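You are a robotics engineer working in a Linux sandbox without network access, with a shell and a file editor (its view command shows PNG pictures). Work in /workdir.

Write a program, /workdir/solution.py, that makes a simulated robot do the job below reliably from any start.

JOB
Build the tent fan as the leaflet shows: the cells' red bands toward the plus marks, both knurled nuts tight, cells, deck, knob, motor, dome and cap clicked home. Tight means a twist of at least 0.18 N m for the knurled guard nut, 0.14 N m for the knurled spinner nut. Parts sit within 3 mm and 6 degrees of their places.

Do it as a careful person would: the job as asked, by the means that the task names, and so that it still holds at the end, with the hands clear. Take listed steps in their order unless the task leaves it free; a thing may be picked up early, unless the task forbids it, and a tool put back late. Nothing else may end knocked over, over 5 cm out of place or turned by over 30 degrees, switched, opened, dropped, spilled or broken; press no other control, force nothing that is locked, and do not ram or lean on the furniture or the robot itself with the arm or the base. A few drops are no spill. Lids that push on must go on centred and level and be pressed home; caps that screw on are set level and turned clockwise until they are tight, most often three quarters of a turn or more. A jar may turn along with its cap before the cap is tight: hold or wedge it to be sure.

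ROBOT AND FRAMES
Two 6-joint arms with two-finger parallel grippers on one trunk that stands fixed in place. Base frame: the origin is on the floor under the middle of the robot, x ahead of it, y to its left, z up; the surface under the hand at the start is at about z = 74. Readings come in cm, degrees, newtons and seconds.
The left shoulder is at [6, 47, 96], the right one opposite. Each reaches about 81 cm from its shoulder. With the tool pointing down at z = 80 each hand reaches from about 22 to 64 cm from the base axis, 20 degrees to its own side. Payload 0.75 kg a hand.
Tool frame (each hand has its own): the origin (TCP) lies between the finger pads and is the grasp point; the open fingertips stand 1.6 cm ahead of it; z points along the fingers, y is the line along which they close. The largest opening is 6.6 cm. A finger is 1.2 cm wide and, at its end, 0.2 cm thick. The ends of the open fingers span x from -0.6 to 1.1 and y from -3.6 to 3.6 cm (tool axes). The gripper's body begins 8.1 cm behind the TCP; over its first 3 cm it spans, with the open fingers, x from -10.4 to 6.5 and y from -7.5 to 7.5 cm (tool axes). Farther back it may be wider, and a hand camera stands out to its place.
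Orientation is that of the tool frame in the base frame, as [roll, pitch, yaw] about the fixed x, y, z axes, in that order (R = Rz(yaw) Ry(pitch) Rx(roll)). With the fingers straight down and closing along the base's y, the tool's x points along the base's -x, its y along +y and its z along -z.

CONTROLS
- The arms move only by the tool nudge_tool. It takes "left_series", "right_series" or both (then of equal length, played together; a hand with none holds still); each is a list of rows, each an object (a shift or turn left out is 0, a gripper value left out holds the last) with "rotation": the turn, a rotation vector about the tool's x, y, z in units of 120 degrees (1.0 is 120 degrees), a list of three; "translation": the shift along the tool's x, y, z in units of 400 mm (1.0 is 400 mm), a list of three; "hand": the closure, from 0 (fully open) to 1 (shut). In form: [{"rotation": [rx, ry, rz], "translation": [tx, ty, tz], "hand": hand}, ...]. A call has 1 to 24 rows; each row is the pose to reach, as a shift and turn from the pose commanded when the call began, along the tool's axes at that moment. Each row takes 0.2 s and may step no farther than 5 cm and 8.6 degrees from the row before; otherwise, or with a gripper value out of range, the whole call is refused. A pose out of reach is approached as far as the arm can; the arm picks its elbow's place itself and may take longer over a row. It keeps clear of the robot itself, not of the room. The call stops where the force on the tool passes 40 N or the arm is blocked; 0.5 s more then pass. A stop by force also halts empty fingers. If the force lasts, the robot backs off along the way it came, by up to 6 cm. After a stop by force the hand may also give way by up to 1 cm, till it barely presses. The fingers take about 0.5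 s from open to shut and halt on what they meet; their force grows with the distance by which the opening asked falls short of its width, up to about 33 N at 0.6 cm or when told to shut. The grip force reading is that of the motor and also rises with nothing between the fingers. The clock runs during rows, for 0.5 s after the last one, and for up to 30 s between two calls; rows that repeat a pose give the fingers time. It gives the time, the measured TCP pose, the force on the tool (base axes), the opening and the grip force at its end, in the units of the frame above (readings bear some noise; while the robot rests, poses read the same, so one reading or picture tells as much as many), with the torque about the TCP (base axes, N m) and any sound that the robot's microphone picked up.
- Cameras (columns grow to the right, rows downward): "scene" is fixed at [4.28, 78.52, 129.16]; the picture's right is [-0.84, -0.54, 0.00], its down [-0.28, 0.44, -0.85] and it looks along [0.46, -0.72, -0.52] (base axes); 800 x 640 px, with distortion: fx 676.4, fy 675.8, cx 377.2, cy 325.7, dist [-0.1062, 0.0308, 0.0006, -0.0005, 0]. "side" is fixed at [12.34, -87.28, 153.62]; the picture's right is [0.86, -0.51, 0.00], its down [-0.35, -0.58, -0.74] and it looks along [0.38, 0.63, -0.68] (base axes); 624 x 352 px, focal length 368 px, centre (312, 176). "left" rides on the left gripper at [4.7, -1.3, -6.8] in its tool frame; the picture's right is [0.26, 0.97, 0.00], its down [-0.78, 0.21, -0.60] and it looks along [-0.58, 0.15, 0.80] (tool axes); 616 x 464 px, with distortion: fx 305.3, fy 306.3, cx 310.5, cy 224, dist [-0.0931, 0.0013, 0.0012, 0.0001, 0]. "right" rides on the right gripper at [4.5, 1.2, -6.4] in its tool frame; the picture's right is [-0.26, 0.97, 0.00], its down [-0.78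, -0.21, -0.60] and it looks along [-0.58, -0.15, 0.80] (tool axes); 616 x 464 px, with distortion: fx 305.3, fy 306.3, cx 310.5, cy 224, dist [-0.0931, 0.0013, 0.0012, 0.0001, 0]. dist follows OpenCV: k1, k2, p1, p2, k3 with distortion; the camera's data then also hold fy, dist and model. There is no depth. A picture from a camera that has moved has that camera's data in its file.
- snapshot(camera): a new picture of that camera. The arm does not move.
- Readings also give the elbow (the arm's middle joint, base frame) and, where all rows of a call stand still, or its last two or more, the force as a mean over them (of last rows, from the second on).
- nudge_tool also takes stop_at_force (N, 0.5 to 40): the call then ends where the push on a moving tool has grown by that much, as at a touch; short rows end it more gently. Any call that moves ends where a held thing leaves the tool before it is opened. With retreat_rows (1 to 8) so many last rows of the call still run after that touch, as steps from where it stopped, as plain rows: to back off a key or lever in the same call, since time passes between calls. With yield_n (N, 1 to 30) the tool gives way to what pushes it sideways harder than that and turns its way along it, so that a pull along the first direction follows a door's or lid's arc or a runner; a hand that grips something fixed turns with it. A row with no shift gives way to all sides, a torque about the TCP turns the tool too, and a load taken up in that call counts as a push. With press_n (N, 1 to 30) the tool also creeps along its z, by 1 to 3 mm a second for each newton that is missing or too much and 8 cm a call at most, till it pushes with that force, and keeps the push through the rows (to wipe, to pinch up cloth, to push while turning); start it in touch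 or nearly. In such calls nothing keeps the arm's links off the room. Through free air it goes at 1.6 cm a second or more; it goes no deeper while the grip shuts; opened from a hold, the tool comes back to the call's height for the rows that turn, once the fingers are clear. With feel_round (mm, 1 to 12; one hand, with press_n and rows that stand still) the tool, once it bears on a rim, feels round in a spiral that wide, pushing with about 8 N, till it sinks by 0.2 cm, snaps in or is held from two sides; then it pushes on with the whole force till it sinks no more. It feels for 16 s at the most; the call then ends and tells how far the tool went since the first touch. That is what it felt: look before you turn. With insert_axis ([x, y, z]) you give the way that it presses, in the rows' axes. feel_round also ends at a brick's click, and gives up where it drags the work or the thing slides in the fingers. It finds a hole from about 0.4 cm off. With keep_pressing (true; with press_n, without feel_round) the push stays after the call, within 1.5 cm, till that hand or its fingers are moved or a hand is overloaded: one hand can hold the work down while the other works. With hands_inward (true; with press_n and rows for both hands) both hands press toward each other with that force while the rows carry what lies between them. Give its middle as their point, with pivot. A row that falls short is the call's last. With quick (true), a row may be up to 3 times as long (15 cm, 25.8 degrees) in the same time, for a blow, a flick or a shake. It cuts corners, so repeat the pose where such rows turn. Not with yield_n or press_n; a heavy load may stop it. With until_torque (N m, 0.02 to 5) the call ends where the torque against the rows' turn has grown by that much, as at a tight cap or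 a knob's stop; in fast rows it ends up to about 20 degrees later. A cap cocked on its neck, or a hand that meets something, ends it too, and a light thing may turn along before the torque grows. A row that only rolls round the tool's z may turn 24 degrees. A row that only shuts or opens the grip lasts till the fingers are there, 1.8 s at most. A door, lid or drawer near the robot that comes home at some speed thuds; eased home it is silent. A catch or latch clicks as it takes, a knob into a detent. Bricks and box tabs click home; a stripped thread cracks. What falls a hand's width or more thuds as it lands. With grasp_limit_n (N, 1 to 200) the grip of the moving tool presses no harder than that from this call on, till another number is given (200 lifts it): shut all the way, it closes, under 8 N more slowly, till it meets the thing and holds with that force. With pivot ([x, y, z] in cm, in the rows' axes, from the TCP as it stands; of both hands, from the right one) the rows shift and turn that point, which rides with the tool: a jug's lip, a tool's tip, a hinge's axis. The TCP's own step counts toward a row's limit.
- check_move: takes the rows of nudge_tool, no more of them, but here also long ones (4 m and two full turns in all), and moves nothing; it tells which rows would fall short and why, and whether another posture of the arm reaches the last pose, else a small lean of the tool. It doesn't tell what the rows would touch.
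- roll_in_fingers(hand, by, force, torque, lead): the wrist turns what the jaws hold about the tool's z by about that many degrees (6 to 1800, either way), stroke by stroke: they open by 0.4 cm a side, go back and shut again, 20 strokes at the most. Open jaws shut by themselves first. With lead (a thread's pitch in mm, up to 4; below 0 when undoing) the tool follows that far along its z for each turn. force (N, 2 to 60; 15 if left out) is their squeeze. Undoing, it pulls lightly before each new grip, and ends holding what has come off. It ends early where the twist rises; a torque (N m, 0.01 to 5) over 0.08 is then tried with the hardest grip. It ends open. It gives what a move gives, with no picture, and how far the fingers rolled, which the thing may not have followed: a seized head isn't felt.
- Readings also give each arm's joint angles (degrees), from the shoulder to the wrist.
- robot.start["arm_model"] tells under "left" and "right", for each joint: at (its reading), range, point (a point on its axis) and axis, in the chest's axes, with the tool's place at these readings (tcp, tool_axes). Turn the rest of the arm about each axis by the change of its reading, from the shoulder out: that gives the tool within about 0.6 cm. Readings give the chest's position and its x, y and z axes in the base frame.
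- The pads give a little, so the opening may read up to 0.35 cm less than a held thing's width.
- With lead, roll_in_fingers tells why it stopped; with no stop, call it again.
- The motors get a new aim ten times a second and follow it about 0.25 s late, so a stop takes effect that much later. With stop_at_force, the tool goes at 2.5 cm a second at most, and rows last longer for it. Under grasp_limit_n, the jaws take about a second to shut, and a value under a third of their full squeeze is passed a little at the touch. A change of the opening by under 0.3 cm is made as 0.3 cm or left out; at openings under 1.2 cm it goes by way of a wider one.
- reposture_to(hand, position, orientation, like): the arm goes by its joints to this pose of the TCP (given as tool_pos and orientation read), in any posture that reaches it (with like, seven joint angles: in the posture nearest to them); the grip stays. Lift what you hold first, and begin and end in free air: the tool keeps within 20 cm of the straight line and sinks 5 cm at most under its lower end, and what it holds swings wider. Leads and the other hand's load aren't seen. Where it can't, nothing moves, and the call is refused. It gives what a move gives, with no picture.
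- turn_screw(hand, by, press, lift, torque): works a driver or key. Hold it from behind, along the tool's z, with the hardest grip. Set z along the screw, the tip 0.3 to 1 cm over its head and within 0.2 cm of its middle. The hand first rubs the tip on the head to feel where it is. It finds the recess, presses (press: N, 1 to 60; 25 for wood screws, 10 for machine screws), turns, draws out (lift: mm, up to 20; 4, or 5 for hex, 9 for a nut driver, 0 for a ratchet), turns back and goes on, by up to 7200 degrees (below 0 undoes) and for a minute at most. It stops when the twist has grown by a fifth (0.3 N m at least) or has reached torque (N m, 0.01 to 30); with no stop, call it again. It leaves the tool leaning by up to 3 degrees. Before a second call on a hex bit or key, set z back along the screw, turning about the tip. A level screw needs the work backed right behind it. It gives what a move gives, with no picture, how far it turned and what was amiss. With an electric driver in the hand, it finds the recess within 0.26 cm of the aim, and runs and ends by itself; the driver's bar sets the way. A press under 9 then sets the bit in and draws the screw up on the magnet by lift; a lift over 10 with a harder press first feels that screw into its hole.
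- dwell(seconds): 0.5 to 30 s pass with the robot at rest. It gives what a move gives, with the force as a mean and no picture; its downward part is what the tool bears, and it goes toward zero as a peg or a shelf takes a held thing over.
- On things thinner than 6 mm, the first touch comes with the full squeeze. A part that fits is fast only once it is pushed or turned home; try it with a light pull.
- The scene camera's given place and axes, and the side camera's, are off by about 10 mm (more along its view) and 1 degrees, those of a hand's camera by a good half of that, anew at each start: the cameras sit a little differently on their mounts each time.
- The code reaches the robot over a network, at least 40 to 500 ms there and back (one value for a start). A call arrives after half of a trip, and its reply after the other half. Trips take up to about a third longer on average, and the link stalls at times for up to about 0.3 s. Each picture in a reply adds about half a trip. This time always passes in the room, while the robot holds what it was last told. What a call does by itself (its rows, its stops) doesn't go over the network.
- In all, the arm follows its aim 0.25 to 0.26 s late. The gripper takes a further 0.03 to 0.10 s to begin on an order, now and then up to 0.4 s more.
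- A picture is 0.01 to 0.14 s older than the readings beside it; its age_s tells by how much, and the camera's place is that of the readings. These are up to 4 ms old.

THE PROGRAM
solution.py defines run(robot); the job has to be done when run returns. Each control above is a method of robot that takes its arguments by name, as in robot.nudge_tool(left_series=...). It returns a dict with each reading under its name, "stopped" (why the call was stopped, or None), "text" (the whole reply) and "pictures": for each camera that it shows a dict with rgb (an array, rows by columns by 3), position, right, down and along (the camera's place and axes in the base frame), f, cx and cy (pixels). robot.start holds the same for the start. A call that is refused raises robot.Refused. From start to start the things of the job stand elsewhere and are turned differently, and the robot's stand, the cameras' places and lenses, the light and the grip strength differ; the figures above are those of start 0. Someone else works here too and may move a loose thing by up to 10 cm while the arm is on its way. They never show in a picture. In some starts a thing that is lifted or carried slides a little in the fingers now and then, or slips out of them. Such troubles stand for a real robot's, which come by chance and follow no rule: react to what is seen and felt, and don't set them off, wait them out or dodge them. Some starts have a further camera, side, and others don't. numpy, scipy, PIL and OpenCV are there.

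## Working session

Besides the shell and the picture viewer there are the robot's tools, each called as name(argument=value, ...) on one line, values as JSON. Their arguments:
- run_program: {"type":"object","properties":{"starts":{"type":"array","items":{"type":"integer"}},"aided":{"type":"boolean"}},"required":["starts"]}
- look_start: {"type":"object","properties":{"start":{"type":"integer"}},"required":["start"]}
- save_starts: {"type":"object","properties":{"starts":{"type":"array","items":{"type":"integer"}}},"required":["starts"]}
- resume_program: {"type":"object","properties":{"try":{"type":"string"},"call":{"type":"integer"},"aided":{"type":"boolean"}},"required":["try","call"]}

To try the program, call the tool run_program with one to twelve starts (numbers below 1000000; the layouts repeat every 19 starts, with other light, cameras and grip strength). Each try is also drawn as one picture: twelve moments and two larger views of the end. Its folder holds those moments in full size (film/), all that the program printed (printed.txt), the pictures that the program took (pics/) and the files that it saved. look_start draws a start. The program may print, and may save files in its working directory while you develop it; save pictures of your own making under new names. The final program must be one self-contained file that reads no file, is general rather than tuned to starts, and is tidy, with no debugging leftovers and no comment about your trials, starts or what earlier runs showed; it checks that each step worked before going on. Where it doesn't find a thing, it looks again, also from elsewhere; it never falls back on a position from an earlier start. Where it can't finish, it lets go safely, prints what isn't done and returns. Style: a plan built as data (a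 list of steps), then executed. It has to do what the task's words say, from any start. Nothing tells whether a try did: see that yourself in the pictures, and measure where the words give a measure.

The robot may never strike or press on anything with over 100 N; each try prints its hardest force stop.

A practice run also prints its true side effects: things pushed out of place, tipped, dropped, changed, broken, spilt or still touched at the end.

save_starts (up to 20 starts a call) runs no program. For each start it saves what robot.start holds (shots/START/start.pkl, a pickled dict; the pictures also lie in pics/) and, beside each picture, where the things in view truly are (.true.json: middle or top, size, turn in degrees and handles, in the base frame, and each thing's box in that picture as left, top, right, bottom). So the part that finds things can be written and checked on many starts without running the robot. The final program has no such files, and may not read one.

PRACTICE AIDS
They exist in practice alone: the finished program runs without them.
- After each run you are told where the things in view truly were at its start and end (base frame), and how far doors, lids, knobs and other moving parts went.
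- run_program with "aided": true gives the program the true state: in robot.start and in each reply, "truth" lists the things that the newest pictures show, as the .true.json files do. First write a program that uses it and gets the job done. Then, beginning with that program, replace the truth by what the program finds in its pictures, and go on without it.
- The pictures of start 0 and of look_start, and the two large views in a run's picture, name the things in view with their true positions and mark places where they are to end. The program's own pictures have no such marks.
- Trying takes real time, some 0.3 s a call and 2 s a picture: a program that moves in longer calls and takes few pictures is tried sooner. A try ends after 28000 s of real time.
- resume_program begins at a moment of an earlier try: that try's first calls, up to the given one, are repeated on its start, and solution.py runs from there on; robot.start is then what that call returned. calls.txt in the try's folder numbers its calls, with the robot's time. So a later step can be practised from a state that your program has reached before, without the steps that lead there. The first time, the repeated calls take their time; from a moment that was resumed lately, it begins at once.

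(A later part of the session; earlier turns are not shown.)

```bash
cd /workdir && cat src/a_geom.py src/b_mesh.py src/c_parts.py src/d_vision.py
```

```text
import math
import re
from collections import Counter, namedtuple
from functools import cached_property
from itertools import product

import cv2
import numpy as np
from scipy.linalg import block_diag
from scipy.ndimage import maximum_filter1d
from scipy.spatial import cKDTree
from scipy.spatial.transform import Rotation

# ---------------------------------------------------------------- geometry
# Lengths are in cm. A pose is a 4 x 4 matrix; a step is (shift, rotation vector).

X, Y, Z = np.eye(3)
inv, norm = np.linalg.inv, np.linalg.norm


def unit(v):
    return np.asarray(v, float) / norm(v)


def spin(vector):
    return cv2.Rodrigues(np.asarray(vector, float))[0]


def spin_vector(matrix):
    return Rotation.from_matrix(matrix[:3, :3]).as_rotvec()


def pose(place=(0, 0, 0), axes=None, yaw=0.0):
    out = np.eye(4)
    out[:3, :3] = spin(Z * math.radians(yaw)) @ (np.eye(3) if axes is None else axes)
    out[:3, 3] = place
    return out


def turn(axis, degrees):
    return pose(axes=spin(unit(axis) * math.radians(degrees)))


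def step_pose(step):
    return pose(step[:3], spin(step[3:6]))


def pose_step(frame):
    return np.concatenate([frame[:3, 3], spin_vector(frame)])


def adjoint(frame):
    """Turns a step in the frame's own axes into the same step in its parent's axes."""
    out = np.zeros((6, 6))
    out[:3, :3] = out[3:, 3:] = frame[:3, :3]
    out[:3, 3:] = np.cross(frame[:3, 3], frame[:3, :3].T).T
    return out


def shifted(frame, by):
    return pose(by) @ frame


def carry(frame, points):
    return np.asarray(points, float) @ frame[:3, :3].T + frame[:3, 3]


def yaw_of(vector):
    return math.degrees(math.atan2(vector[1], vector[0]))


def wrap(degrees, period=360.0):
    return (degrees + period / 2) % period - period / 2


def angle(a, b):
    return math.degrees(math.atan2(norm(np.cross(a, b)), np.dot(a, b)))


def aligning(a, b):
    """The smallest rotation that takes direction a to direction b."""
    axis = np.cross(a, b)
    return spin(axis / max(norm(axis), 1e-12) * math.radians(angle(a, b)))


def gap(a, b):
    """Distance and angle (degrees) between two poses."""
    step = pose_step(inv(a) @ b)
    return norm(step[:3]), math.degrees(norm(step[3:]))


def blend(a, b, share):
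    return a @ step_pose(pose_step(inv(a) @ b) * share)


# ---------------------------------------------------------------- meshes

# Each paint's brightness, red against blue and green against both (logarithms, relative to the
# table's), then how far each of the three may stray.
COLOURS = {
    "table": (0.0, 0.0, 0.0, 0.45, 0.1, 0.07), "green": (-0.42, 0.25, 0.125, 0.45, 0.09, 0.075),
    "black": (-0.5, 0.21, -0.02, 0.65, 0.09, 0.06), "finger": (-0.95, 0.2, -0.01, 0.8, 0.1, 0.07),
    "cream": (0.53, 0.31, 0.0, 0.35, 0.085, 0.06), "white": (0.58, 0.22, -0.01, 0.4, 0.08, 0.06),
    "orange": (0.0, 0.9, 0.02, 0.45, 0.3, 0.12), "blue": (-0.2, -0.62, 0.15, 0.45, 0.3, 0.14),
    "red": (-0.25, 0.72, -0.25, 0.45, 0.27, 0.17), "grey": (0.24, 0.19, -0.02, 0.45, 0.08, 0.06),
    "board": (-0.27, 0.12, 0.2, 0.4, 0.11, 0.11), "steel": (0.1, 0.13, -0.01, 0.9, 0.15, 0.06),
    "hole": (-0.8, 0.05, 0.0, 0.8, 0.15, 0.08),
}
PAINT = {name: index for index, name in enumerate(COLOURS)}


class Shape:
    """A mesh of flat quadrangles with the edges by which it is tracked."""

    def __init__(self):
        self.points, self.faces, self.paints, self.edges = [], [], [], []

    def solid(self, points, faces, paints, tracked=True):
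        first, first_face, open_edges = len(self.points), len(self.faces), {}
        self.points += [tuple(p) for p in points]
        for index, face in enumerate(faces):
            face = [first + corner for corner in face]
            self.faces.append(face + face[-1:] * (4 - len(face)))
            self.paints.append(PAINT[paints if isinstance(paints, str) else paints[index]])
            for a, b in zip(face, face[1:] + face[:1]) if tracked else ():
                if (b, a) in open_edges:
                    self.edges.append((a, b, first_face + index, open_edges.pop((b, a))))
                else:
                    open_edges[a, b] = first_face + index
        return self

    def loft(self, loops, paints, tracked=True, closed=False):
        """Joins anticlockwise loops that run up the outside; the ends are capped or joined."""
        size, count = len(loops[0]), len(loops)
        paints = [paints] * (count + 1) if isinstance(paints, str) else paints
        points, faces, colours = list(np.concatenate(loops)), [], []
        for level in range(count if closed else count - 1):
            low, high = level * size, (level + 1) % count * size
            faces += [(low + k, low + (k + 1) % size, high + (k + 1) % size, high + k) for k in range(size)]
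            colours += [paints[level]] * size
        for level, order in () if closed else ((0, -1), (count - 1, 1)):
            points.append(np.mean(loops[level], axis=0))
            faces += [(len(points) - 1, level * size + k, level * size + (k + 1) % size)[::order]
                      for k in range(size)]
            colours += [paints[min(level, count - 2)]] * size
        return self.solid(points, faces, colours, tracked)

    def lathe(self, profile, paints, at=(0, 0), sides=32, **how):
        angles = np.arange(sides) * 2 * math.pi / sides
        ring = np.stack([np.cos(angles), np.sin(angles), 0 * angles], 1) * (1 + (math.pi / sides) ** 2 / 3)
        return self.loft([ring * r + (*at, z) for r, z in profile], paints, **how)

    def square(self, profile, paints, corner=0.0, **how):
        """Like lathe, for a square section with cut corners."""
        def loop(r, z):
            c = max(corner - (profile[0][0] - r) * 0.6, 0.01) if corner else 0
            quarter = [(r, r - c, z), (r - c, r, z)] if corner else [(r, r, z)]
            return np.concatenate([carry(turn(Z, 90 * k), quarter) for k in range(4)])
        return self.loft([loop(r, z) for r, z in profile], paints, **how)

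    def spokes(self, path, thickness, paint):
        """Twenty wires along a path of (radius, height)."""
        path = np.array([(r, 0, z) for r, z in path])
        loops = [[point + thickness * (math.cos(a) * Y + math.sin(a) * np.cross(unit(ahead), Y))
                  for a in np.radians(range(0, 360, 60))] for point, ahead in zip(path, np.gradient(path, axis=0))]
        for yaw in range(0, 360, 18):
            self.loft([carry(turn(Z, yaw), loop) for loop in loops], paint)
        return self

    def box(self, xs, ys, zs, paint, tracked=True):
        points = [(x, y, z) for z in zs for y in ys for x in xs]
        faces = [(0, 2, 3, 1), (4, 5, 7, 6), (0, 1, 5, 4), (2, 6, 7, 3), (0, 4, 6, 2), (1, 3, 7, 5)]
        return self.solid(points, faces, paint, tracked)

    def done(self):
        self.points, self.faces = np.array(self.points, float), np.array(self.faces)
        self.paints, self.edges = np.array(self.paints), np.array(self.edges, int).reshape(-1, 4)
        corners = self.points[self.faces]
        normals = np.cross(corners[:, 2] - corners[:, 0], corners[:, 3] - corners[:, 1])
        self.normals = normals / np.maximum(norm(normals, axis=1, keepdims=True), 1e-12)
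        one, other = self.edges[:, 2], self.edges[:, 3]
        convex = ((corners[other].mean(1) - corners[one].mean(1)) * self.normals[one]).sum(1) < 0
        self.sharp = (convex & ((self.normals[one] * self.normals[other]).sum(1) < 0.6)
                      | (self.paints[one] != self.paints[other]))
        self.middle = (self.points.min(0) + self.points.max(0)) / 2
        self.radius = norm(self.points - self.middle, axis=1).max()
        return self

    @cached_property
    def cloud(self):
        """Points all over the surface, about half a centimetre apart."""
        points = []
        for a, b, c, d in self.points[self.faces]:
            u, v = (np.linspace(0, 1, 2 + int(max(norm(one), norm(other)) / 0.4))
                    for one, other in ((b - a, c - d), (d - a, c - b)))
            near, far = a + u[:, None] * (b - a), d + u[:, None] * (c - d)
            points.append((near + v[:, None, None] * (far - near)).reshape(-1, 3))
        points = np.concatenate(points)
        points = points[np.argsort(-norm(points - self.middle, axis=1))]
        return points[np.unique(np.floor(points / 0.5), axis=0, return_index=True)[1]]

    def facing(self, frame):
        """Which faces show to an eye at the origin of the frame in which the shape has this pose."""
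        eye = inv(frame)[:3, 3]
        return ((eye - self.points[self.faces[:, 0]]) * self.normals).sum(1) > 0


def cast(rays, bodies):
    """Depth, paint, normal and body index met by rays from the origin; bodies are (shape, pose)."""
    count = len(rays)
    depth, paint = np.full(count, 1e3), np.zeros(count, int)
    normal, owner = np.zeros((count, 3)), np.full(count, -1)
    rays, headings = rays.astype(np.float32), rays / norm(rays, axis=1, keepdims=True)
    for index, (shape, frame) in enumerate(bodies):
        near = np.flatnonzero(norm(np.cross(headings, carry(frame, shape.middle)), axis=1) < shape.radius)
        if not len(near):
            continue
        shown = np.flatnonzero(shape.facing(frame))
        corners = carry(frame, shape.points)[shape.faces[shown]]
        sides = np.cross(np.roll(corners, -1, 1), corners).astype(np.float32)
        ray, face = np.nonzero(np.logical_and.reduce([rays[near] @ sides[:, k].T >= 0 for k in range(4)]))
        ray = near[ray]
        normals = shape.normals[shown[face]] @ frame[:3, :3].T
        far = (corners[face, 0] * normals).sum(1) / np.minimum((rays[ray] * normals).sum(1), -1e-9)
        order = np.argsort(-far)
        order = order[(far[order] > 0) & (far[order] < depth[ray[order]])]
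        hit = ray[order]
        depth[hit], paint[hit] = far[order], shape.paints[shown[face[order]]]
        normal[hit], owner[hit] = normals[order], index
    return depth, paint, normal, owner



# ---------------------------------------------------------------- the parts
# Each part's frame has its origin in the middle of its underside, z up as it sits in the fan.

CELL_BAYS = (-4.2, -1.4, 1.4, 4.2)
PLUG = 1.29
PEGS = ((-2.0, -4.3), (2.4, -4.3))


def base_shape():
    rim = [(6.345 + 0.155 * math.cos(a), 2.845 + 0.155 * math.sin(a)) for a in np.radians(range(0, 181, 45))]
    shape = Shape().square([(6.5, 0.45), *rim, (6.19, 0.5)], "green", corner=0.25)
    for ys, mark in (((5.33, 6.08), "red"), ((-2.07, -1.58), "black")):
        shape.box((-5.55, 5.55), ys, (0.5, 1.8), "green")
        for x in CELL_BAYS:
            shape.box((x - 0.645, x + 0.645), ys, (1.8, 1.81), mark)
    for x in (0.0, 4.6):
        shape.box((x - 0.15, x + 0.15), (-5.4, -3.2), (0.5, 1.15), "green")
    for peg in PEGS:
        shape.lathe([(0.335, 0.5), (0.335, 1.15)], "green", at=peg, sides=12)
    return shape


def cell_shape():
    profile = [(0.75, -3.25), (0.9, -3.1), (0.9, 1.65), (0.9, 2.65), (0.9, 3.1), (0.75, 3.25)]
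    return Shape().lathe(profile, ["blue", "blue", "red", "blue", "blue"], sides=24)


def board_shape():
    shape = Shape().box((-4, 4), (-1.3, 1.3), (0, 0.16), "board")
    shape.box((-1.8, -0.25), (-0.67, 0.67), (0.16, 1.03), "black")
    shape.box((2.42, 3.58), (-0.58, 0.58), (0.16, 0.82), "steel")
    return shape.lathe([(0.28, 0.82), (0.28, 3.2)], "steel", at=(3, 0), sides=12)


def deck_shape():
    shape = Shape().square([(6.07, 0), (6.07, 0.5), (6.5, 0.5), (6.5, 0.8)], "black")
    shape.lathe([(2.4, 0.8), (2.4, 1.8)], "black")
    shape.lathe([(0.55, 0.8), (0.55, 0.81)], "hole", at=(4.2, -4.3), sides=16)
    return shape.box((-1.356, 1.356), (-1.356, 1.356), (1.8, 1.81), "finger")


def motor_shape():
    profile = [(1.63, 1), (1.63, 3), (1.1, 3), (1.1, 4.4), (0.8, 4.7), (0.6, 4.7), (0.6, 4.95), (0.3, 4.95),
               (0.3, 8.1), (0.17, 8.3)]
    shape = Shape().square([(PLUG, 0), (PLUG, 1)], "black")
    return shape.lathe(profile, ["steel"] * 2 + ["black"] * 3 + ["steel"] * 4, sides=24)


def ring(outer, inner, low, high, paint, shape=None, sides=32, bevel=0.0):
    bore = [(inner + bevel, high), (inner, high - bevel), (inner, low + bevel), (inner + bevel, low)]
    profile = [(outer, low), (outer, high)] + (bore if bevel else bore[1:3])
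    return (shape or Shape()).lathe(profile, paint, closed=True, sides=sides)


def bowl_rims():
    return ring(3.13, 1.17, 0, 0.26, "cream", ring(7.55, 7.24, 1.17, 3.8, "cream", sides=64))


def propeller_hub():
    return ring(1.51, 0.33, 0, 2.44, "orange")


def propeller_shape():
    shape = propeller_hub()
    stations = ((1.5, -24, 24), (3.05, -21, 31), (4.83, -15.7, 35.4), (6.02, -8.6, 35.2), (6.71, 3.8, 26.6))
    for yaw in range(0, 360, 72):
        shape.loft([np.array([carry(turn(Z, yaw + side), (r, 0, z))
                              for side, z in ((low, 0.33), (high, 1.33), (high, 1.36), (low, 0.36))])
                    for r, low, high in stations], "orange")
    return shape


def dome_shape():
    profile = [(7.9, 0), (7.9, 0.97), (7.2, 0.97), (7.2, 0.6), (7.6, 0.6), (7.6, 0)]
    shape = Shape().lathe(profile, "green", closed=True, sides=64)
    shape.lathe([(2.4, 3.0), (2.4, 4.2), (1.58, 4.2), (1.58, 3.5)], "green")
    return shape.spokes([(2.4, 3.12), (6.38, 2.54), (7.42, 0.97)], 0.133, "green")


SHAPES = {name: shape.done() for name, shape in dict(
    base=base_shape(), deck=deck_shape(), dome=dome_shape(), propeller=propeller_shape(),
    cell=cell_shape(), board=board_shape(), motor=motor_shape(),
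    bowl=bowl_rims().spokes([(3.1, 0.12), (6.43, 0.37), (7.27, 1.17)], 0.15, "cream"),
    sleeve=ring(2.92, 2.39, 0, 2.87, "white", bevel=0.1),
    cap=Shape().lathe([(1.5, 0), (1.5, 0.65), (2.1, 0.65), (2.1, 1.24), (0.8, 1.4)], "cream"),
    nut=ring(2.09, 1.12, 0, 1.17, "black", bevel=0.05),
    spinner=Shape().lathe([(1.295, 0), (1.295, 1.17), (0.8, 1.5), (0.3, 1.6)], "grey"),
    knob=Shape().lathe([(1.1, 0), (1.1, 1.27), (0.95, 1.4)], "orange")).items()}
# What stays the same of the fitted parts however far they have turned along with a nut.
SPUN = {name: shape.done() for name, shape in dict(
    base=Shape().lathe([(9.2, 0), (9.2, 3.3)], "table", tracked=False),
    deck=Shape().lathe([(7.3, 0.7), (7.3, 0.8)], "black", tracked=False),
    board=Shape().lathe([(1, 0), (1, 0.1)], "black", tracked=False),
    knob=Shape().lathe([(1, 0), (1, 0.1)], "black", tracked=False),
    bowl=bowl_rims(), propeller=propeller_hub().lathe([(6.7, 0.33), (6.7, 1.0)], "orange", tracked=False)).items()}


def finger_shape(width):
    """The two fingers in the tool's frame; only their straight front halves are tracked."""
    front = [[(1.91, 0.62, -3.7), (1.9, 2.49, -3.7), (-2.0, 2.39, -3.7), (-2.01, 0.52, -3.7)],
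             [(0.872, 0, 1.536), (0.842, 0.19, 1.566), (-0.137, 0.19, 1.527), (-0.137, 0, 1.527)]]
    back = [[(ahead, inner, z), (ahead, outer, z), (behind, outer, z), (behind, inner - 0.13, z)]
            for ahead, behind, inner, outer, z in (
                (1.8, -3.2, 1.0, 3.2, -8), (1.85, -2.6, 0.92, 2.9, -5.95), (2.5, -2.5, 0.9, 2.8, -5.55),
                (2.8, -2.35, 0.85, 2.6, -5.0), (2.55, -2.15, 0.78, 2.4, -4.45), (2.0, -1.9, 0.68, 2.2, -3.7))]
    shape = Shape()
    for sign in (1, -1):
        for loops in (front, back):
            shape.loft([((np.array(loop) + Y * width / 2) * (1, sign, 1))[::sign] for loop in loops],
                       "finger", tracked=loops is front)
    return shape.done()

# ---------------------------------------------------------------- pictures and edge fitting

OPPONENT = np.array([[1 / 3, 1 / 3, 1 / 3], [0.5, 0, -0.5], [-0.25, 0.5, -0.25]], np.float32)
TONES, LEEWAY = np.hsplit(np.array(list(COLOURS.values())), 2)
DARK_LIFT = 12.0


class Picture:
    """A picture with its lens, its colours taken relative to the table's."""

    def __init__(self, data, table_tone=None):
        self.rgb = data["rgb"].astype(np.float32)
        self.size = np.array(self.rgb.shape[1::-1])
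        self.focal = np.array([data["f"], data.get("fy", data["f"])], float)
        self.centre = np.array([data["cx"], data["cy"]], float)
        self.dist = np.array(data.get("dist", np.zeros(5)), float)
        u, _, vt = np.linalg.svd(np.array([data["right"], data["down"], data["along"]], float).T)
        self.told = pose(data["position"], u @ vt)
        tones = self.tones(self.rgb[::4, ::4].reshape(-1, 3), 0.0)
        bluish = tones[(np.abs(tones - (5.0, -0.2, 0.025)) < (0.7, 0.12, 0.05)).all(1)]
        enough = len(bluish) > len(tones) / 12 or table_tone is None
        self.table_tone = np.median(bluish if len(bluish) else tones, axis=0) if enough else table_tone

    def tones(self, rgb, reference=None):
        reference = self.table_tone if reference is None else reference
        return np.log(np.maximum(rgb, 0) + DARK_LIFT) @ OPPONENT.T - reference

    def project(self, points):
        x, y = (points[..., :2] / np.maximum(points[..., 2:], 0.1)).T
        k1, k2, p1, p2, _ = self.dist
        r2 = np.minimum(x * x + y * y, 3.0)
        gain = 1 + r2 * (k1 + k2 * r2)
        bent = np.stack([x * gain + 2 * p1 * x * y + p2 * (r2 + 2 * x * x),
                         y * gain + 2 * p2 * x * y + p1 * (r2 + 2 * y * y)]).T
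        return bent * self.focal + self.centre

    def rays(self, pixels):
        pixels = np.asarray(pixels, float).reshape(-1, 2)
        rays = np.column_stack([(pixels - self.centre) / self.focal, np.ones(len(pixels))])
        for _ in range(8):
            rays[:, :2] += (pixels - self.project(rays)) / self.focal * 1.1
        return rays

    def inside(self, pixels, margin=0):
        return ((pixels > margin) & (pixels < self.size - 1 - margin)).all(-1)

    def sample(self, pixels):
        return cv2.remap(self.rgb, pixels.astype(np.float32), None, cv2.INTER_CUBIC, borderMode=cv2.BORDER_REPLICATE)


def tone_misfit(tones, paint, shade=0.0):
    """Squared distance of colours from those of a paint."""
    return (((tones - TONES[paint] - np.multiply.outer(shade, X)) / LEEWAY[paint]) ** 2).sum(-1)


class Outline:
    """Points on the edges of one body that show in a picture, each with the edges found near it."""

    def __init__(self, picture, bodies, index, up, reach, spacing=3.0):
        self.picture, (shape, frame) = picture, bodies[index]
        shown, (a, b, one, other) = shape.facing(frame), shape.edges.T
        edges = np.flatnonzero((shown[one] != shown[other]) | (shown[one] & shape.sharp))
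        ends = carry(frame, shape.points)
        edges = edges[np.minimum(ends[a[edges], 2], ends[b[edges], 2]) > 1.0]
        flat = picture.project(ends)
        lengths = np.minimum(norm(flat[a[edges]] - flat[b[edges]], axis=1), 600) + 1e-9
        marks = np.arange(spacing / 2, lengths.sum(), max(spacing, lengths.sum() / 900))
        which = np.searchsorted(np.cumsum(lengths), marks)
        share = ((np.cumsum(lengths)[which] - marks) / lengths[which])[:, None]
        start, end = shape.points[a[edges[which]]], shape.points[b[edges[which]]]
        points = start + share * (end - start)
        seen = carry(frame, points)
        pixels = picture.project(seen)
        along = picture.project(carry(frame, points + 0.01 * (end - start))) - pixels
        across = along[:, ::-1] * (1, -1) / np.maximum(norm(along, axis=1, keepdims=True), 1e-9)
        beside = pixels[:, None] + np.array([-2.4, -0.5, 0.5, 2.4])[:, None] * across[:, None]
        depth, paint, normal, owner = (v.reshape(len(pixels), 4, *v.shape[1:])
                                       for v in cast(picture.rays(beside), bodies))
        shade = np.where(owner < 0, 0.0, 0.3 * (normal @ up - 1))
        tone = TONES[paint] + shade[..., None] * X
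        own = (owner[:, 1:3] == index) & (np.abs(depth[:, 1:3] - seen[:, 2:]) < 0.35)
        change = norm(np.diff(tone, axis=1), axis=2)
        foot = (shown[one] != shown[other])[edges[which]] & (np.abs(depth[:, 1] - depth[:, 2]) < 0.3)
        clean = np.where(paint[:, 1] != paint[:, 2], (paint[:, 0] == paint[:, 1]) & (paint[:, 2] == paint[:, 3]),
                         (change[:, 0] < 0.08) & (change[:, 1] > 0.17) & (change[:, 2] < 0.08) & ~foot)
        keep = (picture.inside(pixels, 5) & own.any(1) & clean & (depth.min(1) > seen[:, 2] - 0.8)
                & (depth[:, 1:3].min(1) > seen[:, 2] - 0.35))
        self.points, self.pixels, self.across = points[keep], pixels[keep], across[keep]
        self.paint, self.shade, self.own = paint[keep, 1:3], shade[keep, 1:3], own[keep]
        self.count, self.clearness = len(self.points), np.where(self.paint[:, 0] == self.paint[:, 1], 0.25, 1.0)
        self.offsets, self.worth, self.brighter = np.zeros((3, self.count, 5))
        if self.count and reach:
            self.search(reach)

    def search(self, reach):
        picture, rows = self.picture, np.arange(self.count)[:, None]
        steps = np.arange(-2 * int(reach + 4), 2 * int(reach + 4) + 1) / 2
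        lines = self.pixels[:, None] + steps[:, None] * self.across[:, None]
        along = (self.across[:, ::-1] * (1, -1))[:, None]
        profile = sum(picture.sample(lines + k * along) for k in (-1.1, 0, 1.1)) / 3
        slope = np.gradient(cv2.GaussianBlur(profile, (7, 1), 1.1), 0.5, axis=1)
        strength = norm(slope, axis=2)
        mid, before, after = strength[:, 5:-5], strength[:, 4:-6], strength[:, 6:-4]
        left = picture.tones((profile[:, :-10] + profile[:, 1:-9]) / 2)
        right = picture.tones((profile[:, 10:] + profile[:, 9:-1]) / 2)
        worst = np.where(self.own, 9.0, 4.5)
        misfit = sum(np.minimum(tone_misfit(tones, self.paint[:, [k]], self.shade[:, [k]]), worst[:, [k]])
                     for k, tones in enumerate((left, right)))
        expected = TONES[self.paint[:, 1]] - TONES[self.paint[:, 0]] + np.diff(self.shade) * X
        weights = np.where((self.paint[:, :1] == self.paint[:, 1:]), 1.0, (0.4, 1.6, 1.6))
        expected, found = (expected * weights)[:, None], (right - left) * weights[:, None]
        agreement = (expected * found).sum(2) / (norm(expected, axis=2) * norm(found, axis=2) + 1e-6)
        agreement[(self.paint == PAINT["steel"]).any(1) & (self.paint != PAINT["black"]).all(1)] = 0.7
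        contrast = mid / (profile[:, 5:-5].mean(2) + 40.0)
        worth = (np.exp(-misfit / 5) * np.clip(agreement + 0.1, 0, 1) * contrast ** 2 / (contrast ** 2 + 0.06 ** 2)
                 * ((mid >= before) & (mid > after)))
        best = np.argsort(-worth, axis=1)[:, :5]
        # Each edge is placed along the colour direction that shading and shadows disturb least.
        sides = [profile[rows, best + k] for k in (0, 10)]
        spread = 36.0 * np.eye(3) + sum(0.03 * side[..., None] * side[..., None, :] for side in sides)
        direction = np.linalg.solve(spread, (sides[1] - sides[0])[..., None])
        near = (slope[rows[..., None], best[..., None] + np.arange(1, 10)] @ direction)[..., 0]
        peak = np.argmax(near[..., 1:-1], axis=2)[..., None]
        before, mid, after = (np.take_along_axis(near, peak + k, 2)[..., 0] for k in range(3))
        finer = np.clip(0.25 * (before - after) / np.minimum(before - 2 * mid + after, -1e-9), -0.25, 0.25)
        self.offsets = steps[best + 2 + peak[..., 0]] + finer
        self.worth, self.brighter = worth[rows, best], np.tanh(3 * (right - left)[rows, best, 0])

    def moved(self, frame):
        """How far each point lies across its edge from where it was sampled."""
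        return ((self.picture.project(carry(frame, self.points)) - self.pixels) * self.across).sum(1)

    def pull(self, frame, blur, bloom=0.0):
        """Misfit, weight and brighter side of each point, the edges weighted by their nearness."""
        off = self.offsets + bloom * self.brighter - self.moved(frame)[:, None]
        weight = self.worth * np.exp(-0.5 * (off / blur) ** 2)
        total = weight.sum(1) + 1e-12
        return (weight * off).sum(1) / total, total / (total + 0.06), (weight * self.brighter).sum(1) / total

    def slopes(self, frame):
        """Derivatives of moved() by a step of the body in its own axes."""
        seen = carry(frame, self.points)
        flat = self.picture.project(seen)
        by_shift = np.stack([((self.picture.project(seen + 1e-3 * axis) - flat) * self.across).sum(1) / 1e-3
                             for axis in frame[:3, :3].T], 1)
        return np.hstack([by_shift, np.cross(self.points, by_shift)])
```

```bash
cd /workdir && cat src/l_bench.py src/m_moves.py
```

```text
# ---------------------------------------------------------------- the bench: hands, parts and looking for them

KINDS = ("base", "cell", "cell", "cell", "cell", "board", "deck", "knob", "motor", "sleeve", "bowl", "nut",
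         "propeller", "spinner", "dome", "cap")
CLICKING = ("cell", "deck", "knob", "motor", "dome", "cap")
# Places on the left arm's side at which it looks, round by round; the right arm's are their mirror images.
SURVEY = (((38, 12), (57, 10), (60, 40), (38, 44)), ((48, 56), (32, 28), (50, 26), (66, 22), (48, -3), (32, -2)))
# Guesses of how far a camera sits from its given place, along its own axes.
MOUNT_ERRORS = list(product((-1.05, -0.35, 0.35, 1.05), (-0.75, 0, 0.75), (-2.2, -1.1, 0, 1.1, 2.2)))


class Bench:
    """All that is known of the work."""

    def __init__(self, robot):
        self.belief, self.sounds = Belief(), Counter()
        self.hands = [Hand(robot, self.belief, side, self.sounds) for side in SIDE]
        self.parts = [self.belief.add(Part(kind), np.zeros((6, 6))) for kind in KINDS]
        self.base, self.table, self.builder, self.site = self.parts[0], None, None, None

    def loose(self, kind=None):
        return [part for part in self.parts if part.parent is None and kind in (None, part.kind)]

    def open_catches(self):
        """How many catches are open: one snaps for each clicking part that goes home, and pops when it lets go."""
        fitted = [part for part in self.parts if part.seat and part.kind in CLICKING]
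        return max(len(fitted) + self.sounds["pop"] - self.sounds["snap"], 0)

    def points(self, *left_out):
        """What a hand must keep clear of."""
        clouds = [carry(part.world(), part.shape.cloud) for part in self.parts
                  if part.known and part not in left_out and part.parent not in self.hands]
        return np.concatenate([self.table.wall if self.table else np.zeros((0, 3)), *clouds])

    def park(self, hand):
        home = pose(shoulder(hand.side) + (20, 0, 6), DOWN)
        if gap(hand.local, home)[0] > 4:
            travel(hand, hand.joints_for(home), self.points())

    def travel(self, hand, goal):
        for other in self.hands:
            if other is not hand:
                self.park(other)
        travel(hand, goal, self.points())

    def look(self, hand, kinds=()):
        """Takes a view, and searches it for these kinds of part and for those that are not where they were."""
        for part in self.parts:
            if part.seat and part.shape in (SHAPES["bowl"], SHAPES["propeller"], SHAPES["dome"]):
                self.belief.loosen(part, spread_of(0.01, (0.05, 0.05, 3.0)))
        view = View(hand, self.parts)
        gone = [part for part in self.loose() if view.edges_of(part)[0] > 25 and not view.has(part)]
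        if gone or kinds:
            view.search({part.kind for part in gone} | set(kinds))
        for part in self.loose():
            part.missed = not view.has(part, POOR_FIT) and (part.missed or part in gone)
        return view

    def look_at(self, hand, target, distance, kinds=(), roll=None):
        """Views a place from as straight above as the arm allows, in the part of the picture that the fingers leave."""
        line, points = hand.mount[:3, :3] @ unit((0, -0.2, 1)), self.points()
        facing, wanted = about_z(yaw_of(target - shoulder(hand.side))), hand.q.copy()
        wanted[5], options = wanted[5] if roll is None else roll, []
        for out, aside, yaw in product((-15, 0, 15, 25, 35), range(-24, 25, 12), range(-165, 166, 15)):
            axes = facing @ about_y(-out) @ spin(X * math.radians(aside)) @ about_z(yaw) @ DOWN
            q = hand.joints_for(pose(target - axes @ (line * distance + hand.mount[:3, 3]), axes))
            if reachable(q, 5):
                options.append((q, max(angle(axes @ line, -Z), 8) + 0.05 * np.abs(q - wanted).sum()
                                + (0 if roll is None else 0.2 * abs(q[5] - roll))))
        q, _ = cheapest(options, lambda q: math.inf if hand_room(hand.tool_at(q), OPENING, points) < 2 else 0)
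        if q is None:
            return None
        if not hand.load and hand.closure:
            hand.open_to(OPENING)
        self.travel(hand, q)
        return self.look(hand, kinds)

    def nearer_hand(self, place):
        """The builder if it reaches the place well, or else the hand whose shoulder is nearer."""
        return min(self.hands, key=lambda hand: max(reach_to(hand, place), 55) - (hand is self.builder))


def reach_to(hand, places):
    return norm(np.asarray(places)[..., :2] - shoulder(hand.side)[:2], axis=-1)


def find_camera(hand):
    """Sees how the camera sits on the hand: of many fits of the fingers, the one that holds best at three openings."""
    shots, turning = [], adjoint(hand.mount)
    for width in (1.8, 4.2, OPENING):
        hand.open_to(width)
        shots.append((hand.snapshot(), [], hand.fingers.shape))

    def fit(shot, frame, spread):
        return fit_edges(*shot, frame, spread, hand.camera.world()[2, :3])
    guesses = [fit(shot, inv(hand.mount @ pose(error)), turning @ spread_of((0.3, 0.3, 0.5), 0.5) @ turning.T).frame
               for shot, error in product(shots[1:], MOUNT_ERRORS)]
    shares = [np.mean([fit(shot, guess, MODEL_NOISE).share for shot in shots]) for guess in guesses]
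    if max(shares) < GOOD_FIT:
        raise Trouble(f"the {hand.side} camera does not show the fingers")
    hand.camera.local = inv(guesses[np.argmax(shares)])


def find_cameras(bench):
    for hand in bench.hands:
        find_camera(hand)


def survey(bench):
    """Looks over the table until every part is found; the first round also maps the table."""
    for targets in SURVEY:
        views = []
        for hand, (x, y) in product(bench.hands, targets):
            missing = {part.kind for part in bench.parts if not part.known}
            if missing or not bench.table:
                views.append(bench.look_at(hand, np.array((x, -SIDE[hand.side] * y, TABLE)), 33,
                                           missing if bench.table else set(KINDS)))
        bench.table = bench.table or Table([view.ground() for view in views if view])
    missing = [part.kind for part in bench.parts if not part.known]
    if missing:
        raise Trouble("found no " + ", no ".join(missing))


def find(bench, part):
    """Makes sure of where a loose part is and how it is turned; failing that, looks for it elsewhere."""
    for distance, roll in ((25, None), (36, None), (28, 90), (28, -90), (None, None), (25, None)):
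        if distance is None:
            part.known = False
            survey(bench)
            continue
        hand = bench.nearer_hand(part.middle())
        view = bench.look_at(hand, part.middle(), distance, {part.kind}, roll)
        if view and part.known and view.has(part, SURE_FIT):
            return
    raise Trouble(f"the {part.kind} does not show")


def locate(bench, part):
    """Finds a part, after all others that have been missed at their places."""
    for other in bench.loose():
        if other.missed and other is not part:
            find(bench, other)
    find(bench, part)


# ---------------------------------------------------------------- picking up, putting down, making room

SPOTS = np.array([(x, y, TABLE) for x in range(24, 70, 2) for y in range(-70, 71, 2)], float)
PITCHES = (0, -15, 15, -25, 25, -35, 35, -42, 42, -50, 50)
SITE_RADIUS = 9.3


def shows_load(view):
    return any(view.shows(view.hand.load) or view.track(view.hand.load, leeway) for leeway in (2.0, 4.0))


def holds(bench, hand):
    """Whether the load is still in the fingers; a thin wall between them has to be seen."""
    width = GRIPS[hand.load.kind].width
    return hand.width > min(width - 0.7, 1.0) if width > 1 else shows_load(bench.look(hand))


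def in_hand(bench, hand):
    """Takes a view, which has to show the load in the fingers."""
    view = bench.look(hand)
    if hand.width < GRIPS[hand.load.kind].width - 0.7 or not shows_load(view):
        raise Trouble(f"the {hand.load.kind} is not in the fingers as it was")
    return view


def pick(bench, hand, part, tool):
    planned, grip = part.world(), GRIPS[part.kind]

    def grasp():
        """Follows what is seen of the part; where that is taken by something round, its spin does not count."""
        seen = part.world()
        unspun = pose(seen[:3, 3], aligning(planned[:3, 2], seen[:3, 2]) @ planned[:3, :3])
        return (seen if part.period == 360 else unspun) @ inv(planned) @ tool
    hand.open_to(open_width(part))
    bench.travel(hand, hand.joints_for(tool @ pose(-6 * Z)))
    for back in (2.5, 1.0, 0.3):
        if not bench.look(hand).has(part) or gap(grasp(), tool)[0] > 1.2:
            bench.belief.loosen(part, PERCHED)
            raise Trouble(f"the {part.kind} is not where it was")
        hand.go(grasp() @ pose(-back * Z))
    hand.land(grasp())
    hand.shut(grip.force)
    if abs(hand.width - grip.width + 0.1) > 0.5:
        part.failed_grasps.append(inv(planned) @ tool)
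        raise Trouble(f"the fingers missed the {part.kind}")
    bench.belief.attach(part, hand)
    bench.belief.loosen(part, SLID)
    hand.load, part.fallen = part, False
    hand.go(shifted(hand.local, 2.5 * Z))
    view = in_hand(bench, hand)
    if part.kind == "motor":
        part.local = part.local @ turn(Z, max(range(-45, 45, 3), key=lambda yaw: view.plug_share(part, yaw)))
        bench.belief.loosen(part, SLID)
        view.track(part)


def withdraw(hand, distance):
    """Backs off along the fingers, as nearly as the arm's reach allows."""
    backs = np.linspace(0, distance, 2 + distance // 2)[1:]
    hand.follow([raised(hand, hand.local @ pose(-back * Z), 0) for back in backs], 2.0)


def put(bench, hand, frame):
    part = hand.load
    bench.travel(hand, hand.joints_for(shifted(frame, 2.5 * Z) @ inv(part.local)))
    shows_load(bench.look(hand))
    tool = frame @ inv(part.local)
    hand.go(shifted(tool, 1.2 * Z))
    hand.land(shifted(tool, 0.3 * Z))
    hand.push(shifted(tool, max(hand.local[2, 3] - tool[2, 3] - 0.8, -0.2) * Z))
    hand.push(hand.local)
    hand.open_to(open_width(part))
    hand.load = None
    part.rest_on_table(bench.belief, part.world(), NUDGED)
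    withdraw(hand, 5)


def footprint(part):
    """The radius of the room that a part needs on the table, with that for the fingers."""
    across = norm((part.shape.points - part.shape.middle) @ part.rests[0][:2, :3].T, axis=1).max()
    return max(across + 0.7, GRIPS[part.kind].width / 2 + 3)


def distances(places, part):
    return cKDTree(carry(part.world(), part.shape.cloud)[:, :2]).query(np.asarray(places)[..., :2])[0]


def blockers(bench, part, place):
    return [other for other in bench.loose() if other is not part and distances(place, other) < footprint(part)]


def crowding(bench, part):
    """For each spot, the cost of moving what is in this part's way there; off the table it is endless."""
    radius, room = footprint(part), np.array([bench.table.room(spot) for spot in SPOTS])
    cost = np.where(room > radius - 0.5, np.maximum(12 - room, 0) / 4, math.inf)
    for other in bench.loose():
        if other is not part:
            short = radius - distances(SPOTS, other)
            cost += (short > 0) * (5 + other.shape.radius / 3 + 10 * other.failed_moves) + np.clip(short + 2, 0, 2) / 5
    return cost


def choose_site(bench):
    """Chooses the arm that builds and the place where it does so with the least moving about."""
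    best, crowded = math.inf, crowding(bench, bench.base)
    late = [part for part in bench.parts if KINDS.index(part.kind) > KINDS.index("bowl")]
    crowded += sum(3.0 * (distances(SPOTS, part) < 17) for part in late)
    for hand in bench.hands:
        cost = crowded + (np.abs(reach_to(hand, SPOTS) - 43) / 5) ** 3 + np.maximum(28 - np.abs(SPOTS[:, 1]), 0) / 2
        cost += sum(3.0 for part in bench.parts if reach_to(hand, part.middle()) > 68)
        if cost.min() < best:
            best, bench.builder, bench.site = cost.min(), hand, SPOTS[cost.argmin()]
    if best == math.inf:
        raise Trouble("there is no room to build")


def remoteness(bench, part, places, reclining):
    """How much is left to do with a part that lies there before the builder can use it."""
    reach, from_site = reach_to(bench.builder, places), norm((places - bench.site)[..., :2], axis=-1)
    cost = np.interp(reach, (26, 34, 52, 57, 57.5, 68, 69, 120), (8, 0, 0, 1.5, 8, 11, 17, 22))
    if part is bench.base:
        return np.where(from_site < 1.5, 0, 9 + cost)
    if part.kind == "motor" and reclining:
        cost = np.interp(reach, (26, 44, 54, 60, 68, 69, 120), (32, 25, 21, 21, 26, 32, 37))
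    return cost + np.maximum(21 - from_site, 0) / 3 + np.where(from_site < SITE_RADIUS + footprint(part), 99, 0)


def staleness(part, costs):
    """A cost for spots, with this remoteness, that are no gain over those from which the part was moved before."""
    return sum(6.0 * ((costs > max(cost - 2.5, 4)) | (norm(SPOTS - place, axis=1) < 5))
               for place, cost in part.stations[-4:])


def misalignment(part, rest, yaw):
    """A lying motor should point at the builder; the board should lie across, to be taken either way round."""
    if part.kind == "board":
        return max(45 - abs(wrap(yaw, 180)), 0) / 3
    return abs(yaw) / 15 if part.kind == "motor" and lying(rest) else 0


def destinations(bench, hand, part, spoken_for, free):
    """The best few poses in which this hand might put a part down, with their costs."""
    crowded, reach, options = crowding(bench, part), reach_to(hand, SPOTS), []
    for place, radius in spoken_for:
        crowded[norm((SPOTS - place)[:, :2], axis=1) < radius + footprint(part) - 1] = math.inf
    if free:
        crowded[crowded > 5] = math.inf
    for rest in part.rests[::2]:
        cost = remoteness(bench, part, SPOTS, lying(rest))
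        cost += staleness(part, cost) + crowded + norm(SPOTS - part.middle(), axis=1) / 50
        rank = cost + np.interp(reach, (24, 30, 57, 70, 72), (99, 0, 0, 5, 99))
        if lying(rest) and not hand.load:
            rank[norm(SPOTS - part.middle(), axis=1) < 6] = math.inf
        for _ in range(7):
            index = rank.argmin()
            if rank[index] > 90:
                break
            inward = yaw_of(shoulder(bench.builder.side) - SPOTS[index])
            for yaw in range(-180, 180, 15):
                frame = pose(SPOTS[index], yaw=inward + yaw) @ rest
                frame[:2, 3] += SPOTS[index, :2] - carry(frame, part.shape.middle)[:2]
                options.append((frame, cost[index] + misalignment(part, rest, yaw)))
            rank[norm(SPOTS - SPOTS[index], axis=1) < 5] = math.inf
    return options


def landing(hand, part, grasp, options, points):
    """The cheapest of these poses for a part so held; one that is stood up may lean a little and settle."""
    def eased(frame, cost):
        pointing = (frame @ grasp)[:3, 2]
        over = angle(pointing, -Z) - 47
        if over > 0 and lying(part.world()) and not lying(frame):
            edge = frame[:3, 3] + 1.3 * unit(pointing * (1, 1, 0))
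            frame, cost = pose(edge) @ turn(np.cross(Z, pointing), min(over, 12)) @ pose(-edge) @ frame, cost + over / 4
        return frame, cost

    def cost_there(frame):
        cost = posture_cost(hand, frame @ grasp)
        return cost if cost == math.inf else cost + room_cost(frame @ grasp, open_width(part), points)
    upmost = min(part.twins(np.eye(4)), key=lambda twin: (part.rests[0] @ twin @ grasp)[2, 2])
    options = [(frame @ upmost if lying(frame) else frame, cost) for frame, cost in options]
    return cheapest([eased(*option) for option in options if (option[0] @ grasp)[2, 2] < -0.45], cost_there)


def set_down(bench, hand):
    part = hand.load
    frame, _ = landing(hand, part, inv(part.local), destinations(bench, hand, part, (), True), bench.points())
    if frame is None:
        raise Trouble(f"there is no place to put the {part.kind} down")
    put(bench, hand, frame)


def plan_move(bench, part, spoken_for, points, worst):
    """The hand, its pose at the part and the part's next pose, or None if all cost more than worst."""
    best, movable = None, [other for other in bench.loose() if other is not bench.base]
    clear = points if spoken_for[1:] else bench.points(part, *movable)
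    for hand in bench.hands:
        reach = reach_to(hand, part.middle())
        options = destinations(bench, hand, part, spoken_for, len(spoken_for) > 1) if reach < 84 else []
        least = min((cost for _, cost in options), default=math.inf)
        grasps = [(tool, cost + approach_cost(hand, tool)) for tool, cost in grasps_of(part, PITCHES) if options]
        for tool, cost in sorted(grasps, key=lambda grasp: grasp[1]):
            if cost + least >= worst:
                break
            cost += room_cost(tool, open_width(part), points)
            if cost + least < worst:
                cheap = [(frame, there) for frame, there in options if cost + there < worst]
                frame, there = landing(hand, part, inv(part.world()) @ tool, cheap, clear)
                if cost + there < worst:
                    best, worst = (hand, tool, frame), cost + there
    return best


def move(bench, part, spoken_for=()):
    """Takes a part to a better place, or else moves away one of the parts that hinder this."""
    plan = plan_move(bench, part, spoken_for, bench.points(part), 90)
    part.failed_moves += 1
    if plan:
        hand, tool, frame = plan
        claim = carry(frame, part.shape.middle), footprint(part)
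        in_the_way = blockers(bench, part, claim[0])
    else:
        claim = part.middle(), footprint(part) + 3
        near = [other for other in bench.loose()
                if other is not part and not other.placed and distances(claim[0], other) < 13]
        in_the_way = sorted(near, key=lambda other: (other.failed_moves, distances(claim[0], other)))
    if plan and not in_the_way:
        station = part.middle(), remoteness(bench, part, part.middle(), lying(part.world()))
        pick(bench, hand, part, tool)
        put(bench, hand, frame)
        part.stations.append(station)
    elif in_the_way and len(spoken_for) < 2:
        locate(bench, in_the_way[0])
        move(bench, in_the_way[0], (*spoken_for, claim))
    else:
        raise Trouble(f"neither hand can move the {part.kind}")
    part.failed_moves = 0


def place_base(bench):
    choose_site(bench)
    for _ in range(10):
        locate(bench, bench.base)
        if norm((bench.base.middle() - bench.site)[:2]) < 3:
            bench.base.placed = True
            return
        move(bench, bench.base)
    raise Trouble("the base does not get to its place")


def seating(bench, part, seat, grasp):
    """Of the twins of a seat, the one that suits the builder best with this grasp, and its cost."""
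    def askew(tool):
        facing_in = max(-tool[:3, 0] @ seat.frame[:3, 3], 0)
        return angle(tool[:3, 2], seat.lean * X - Z) / 3 + facing_in / 2
    return cheapest([(twin, askew(twin @ grasp)) for twin in part.twins(seat.frame)],
                    lambda twin: posture_cost(bench.builder, bench.base.world() @ twin @ grasp))


def fetch(bench, part, seat):
    """Gets a part into the builder's fingers from straight above, moving it first if need be."""
    hand = bench.builder
    for _ in range(8):
        locate(bench, part)
        points, back = bench.points(part), inv(part.world())
        grasps = [(tool, cost + approach_cost(hand, tool)) for tool, cost in grasps_of(part, (0,))]
        tool, cost = cheapest(grasps, lambda tool: room_cost(tool, open_width(part), points)
                              + seating(bench, part, seat, back @ tool)[1])
        if cost < AWKWARD:
            return pick(bench, hand, part, tool)
        move(bench, part)
    raise Trouble(f"the {part.kind} does not get within reach")
```

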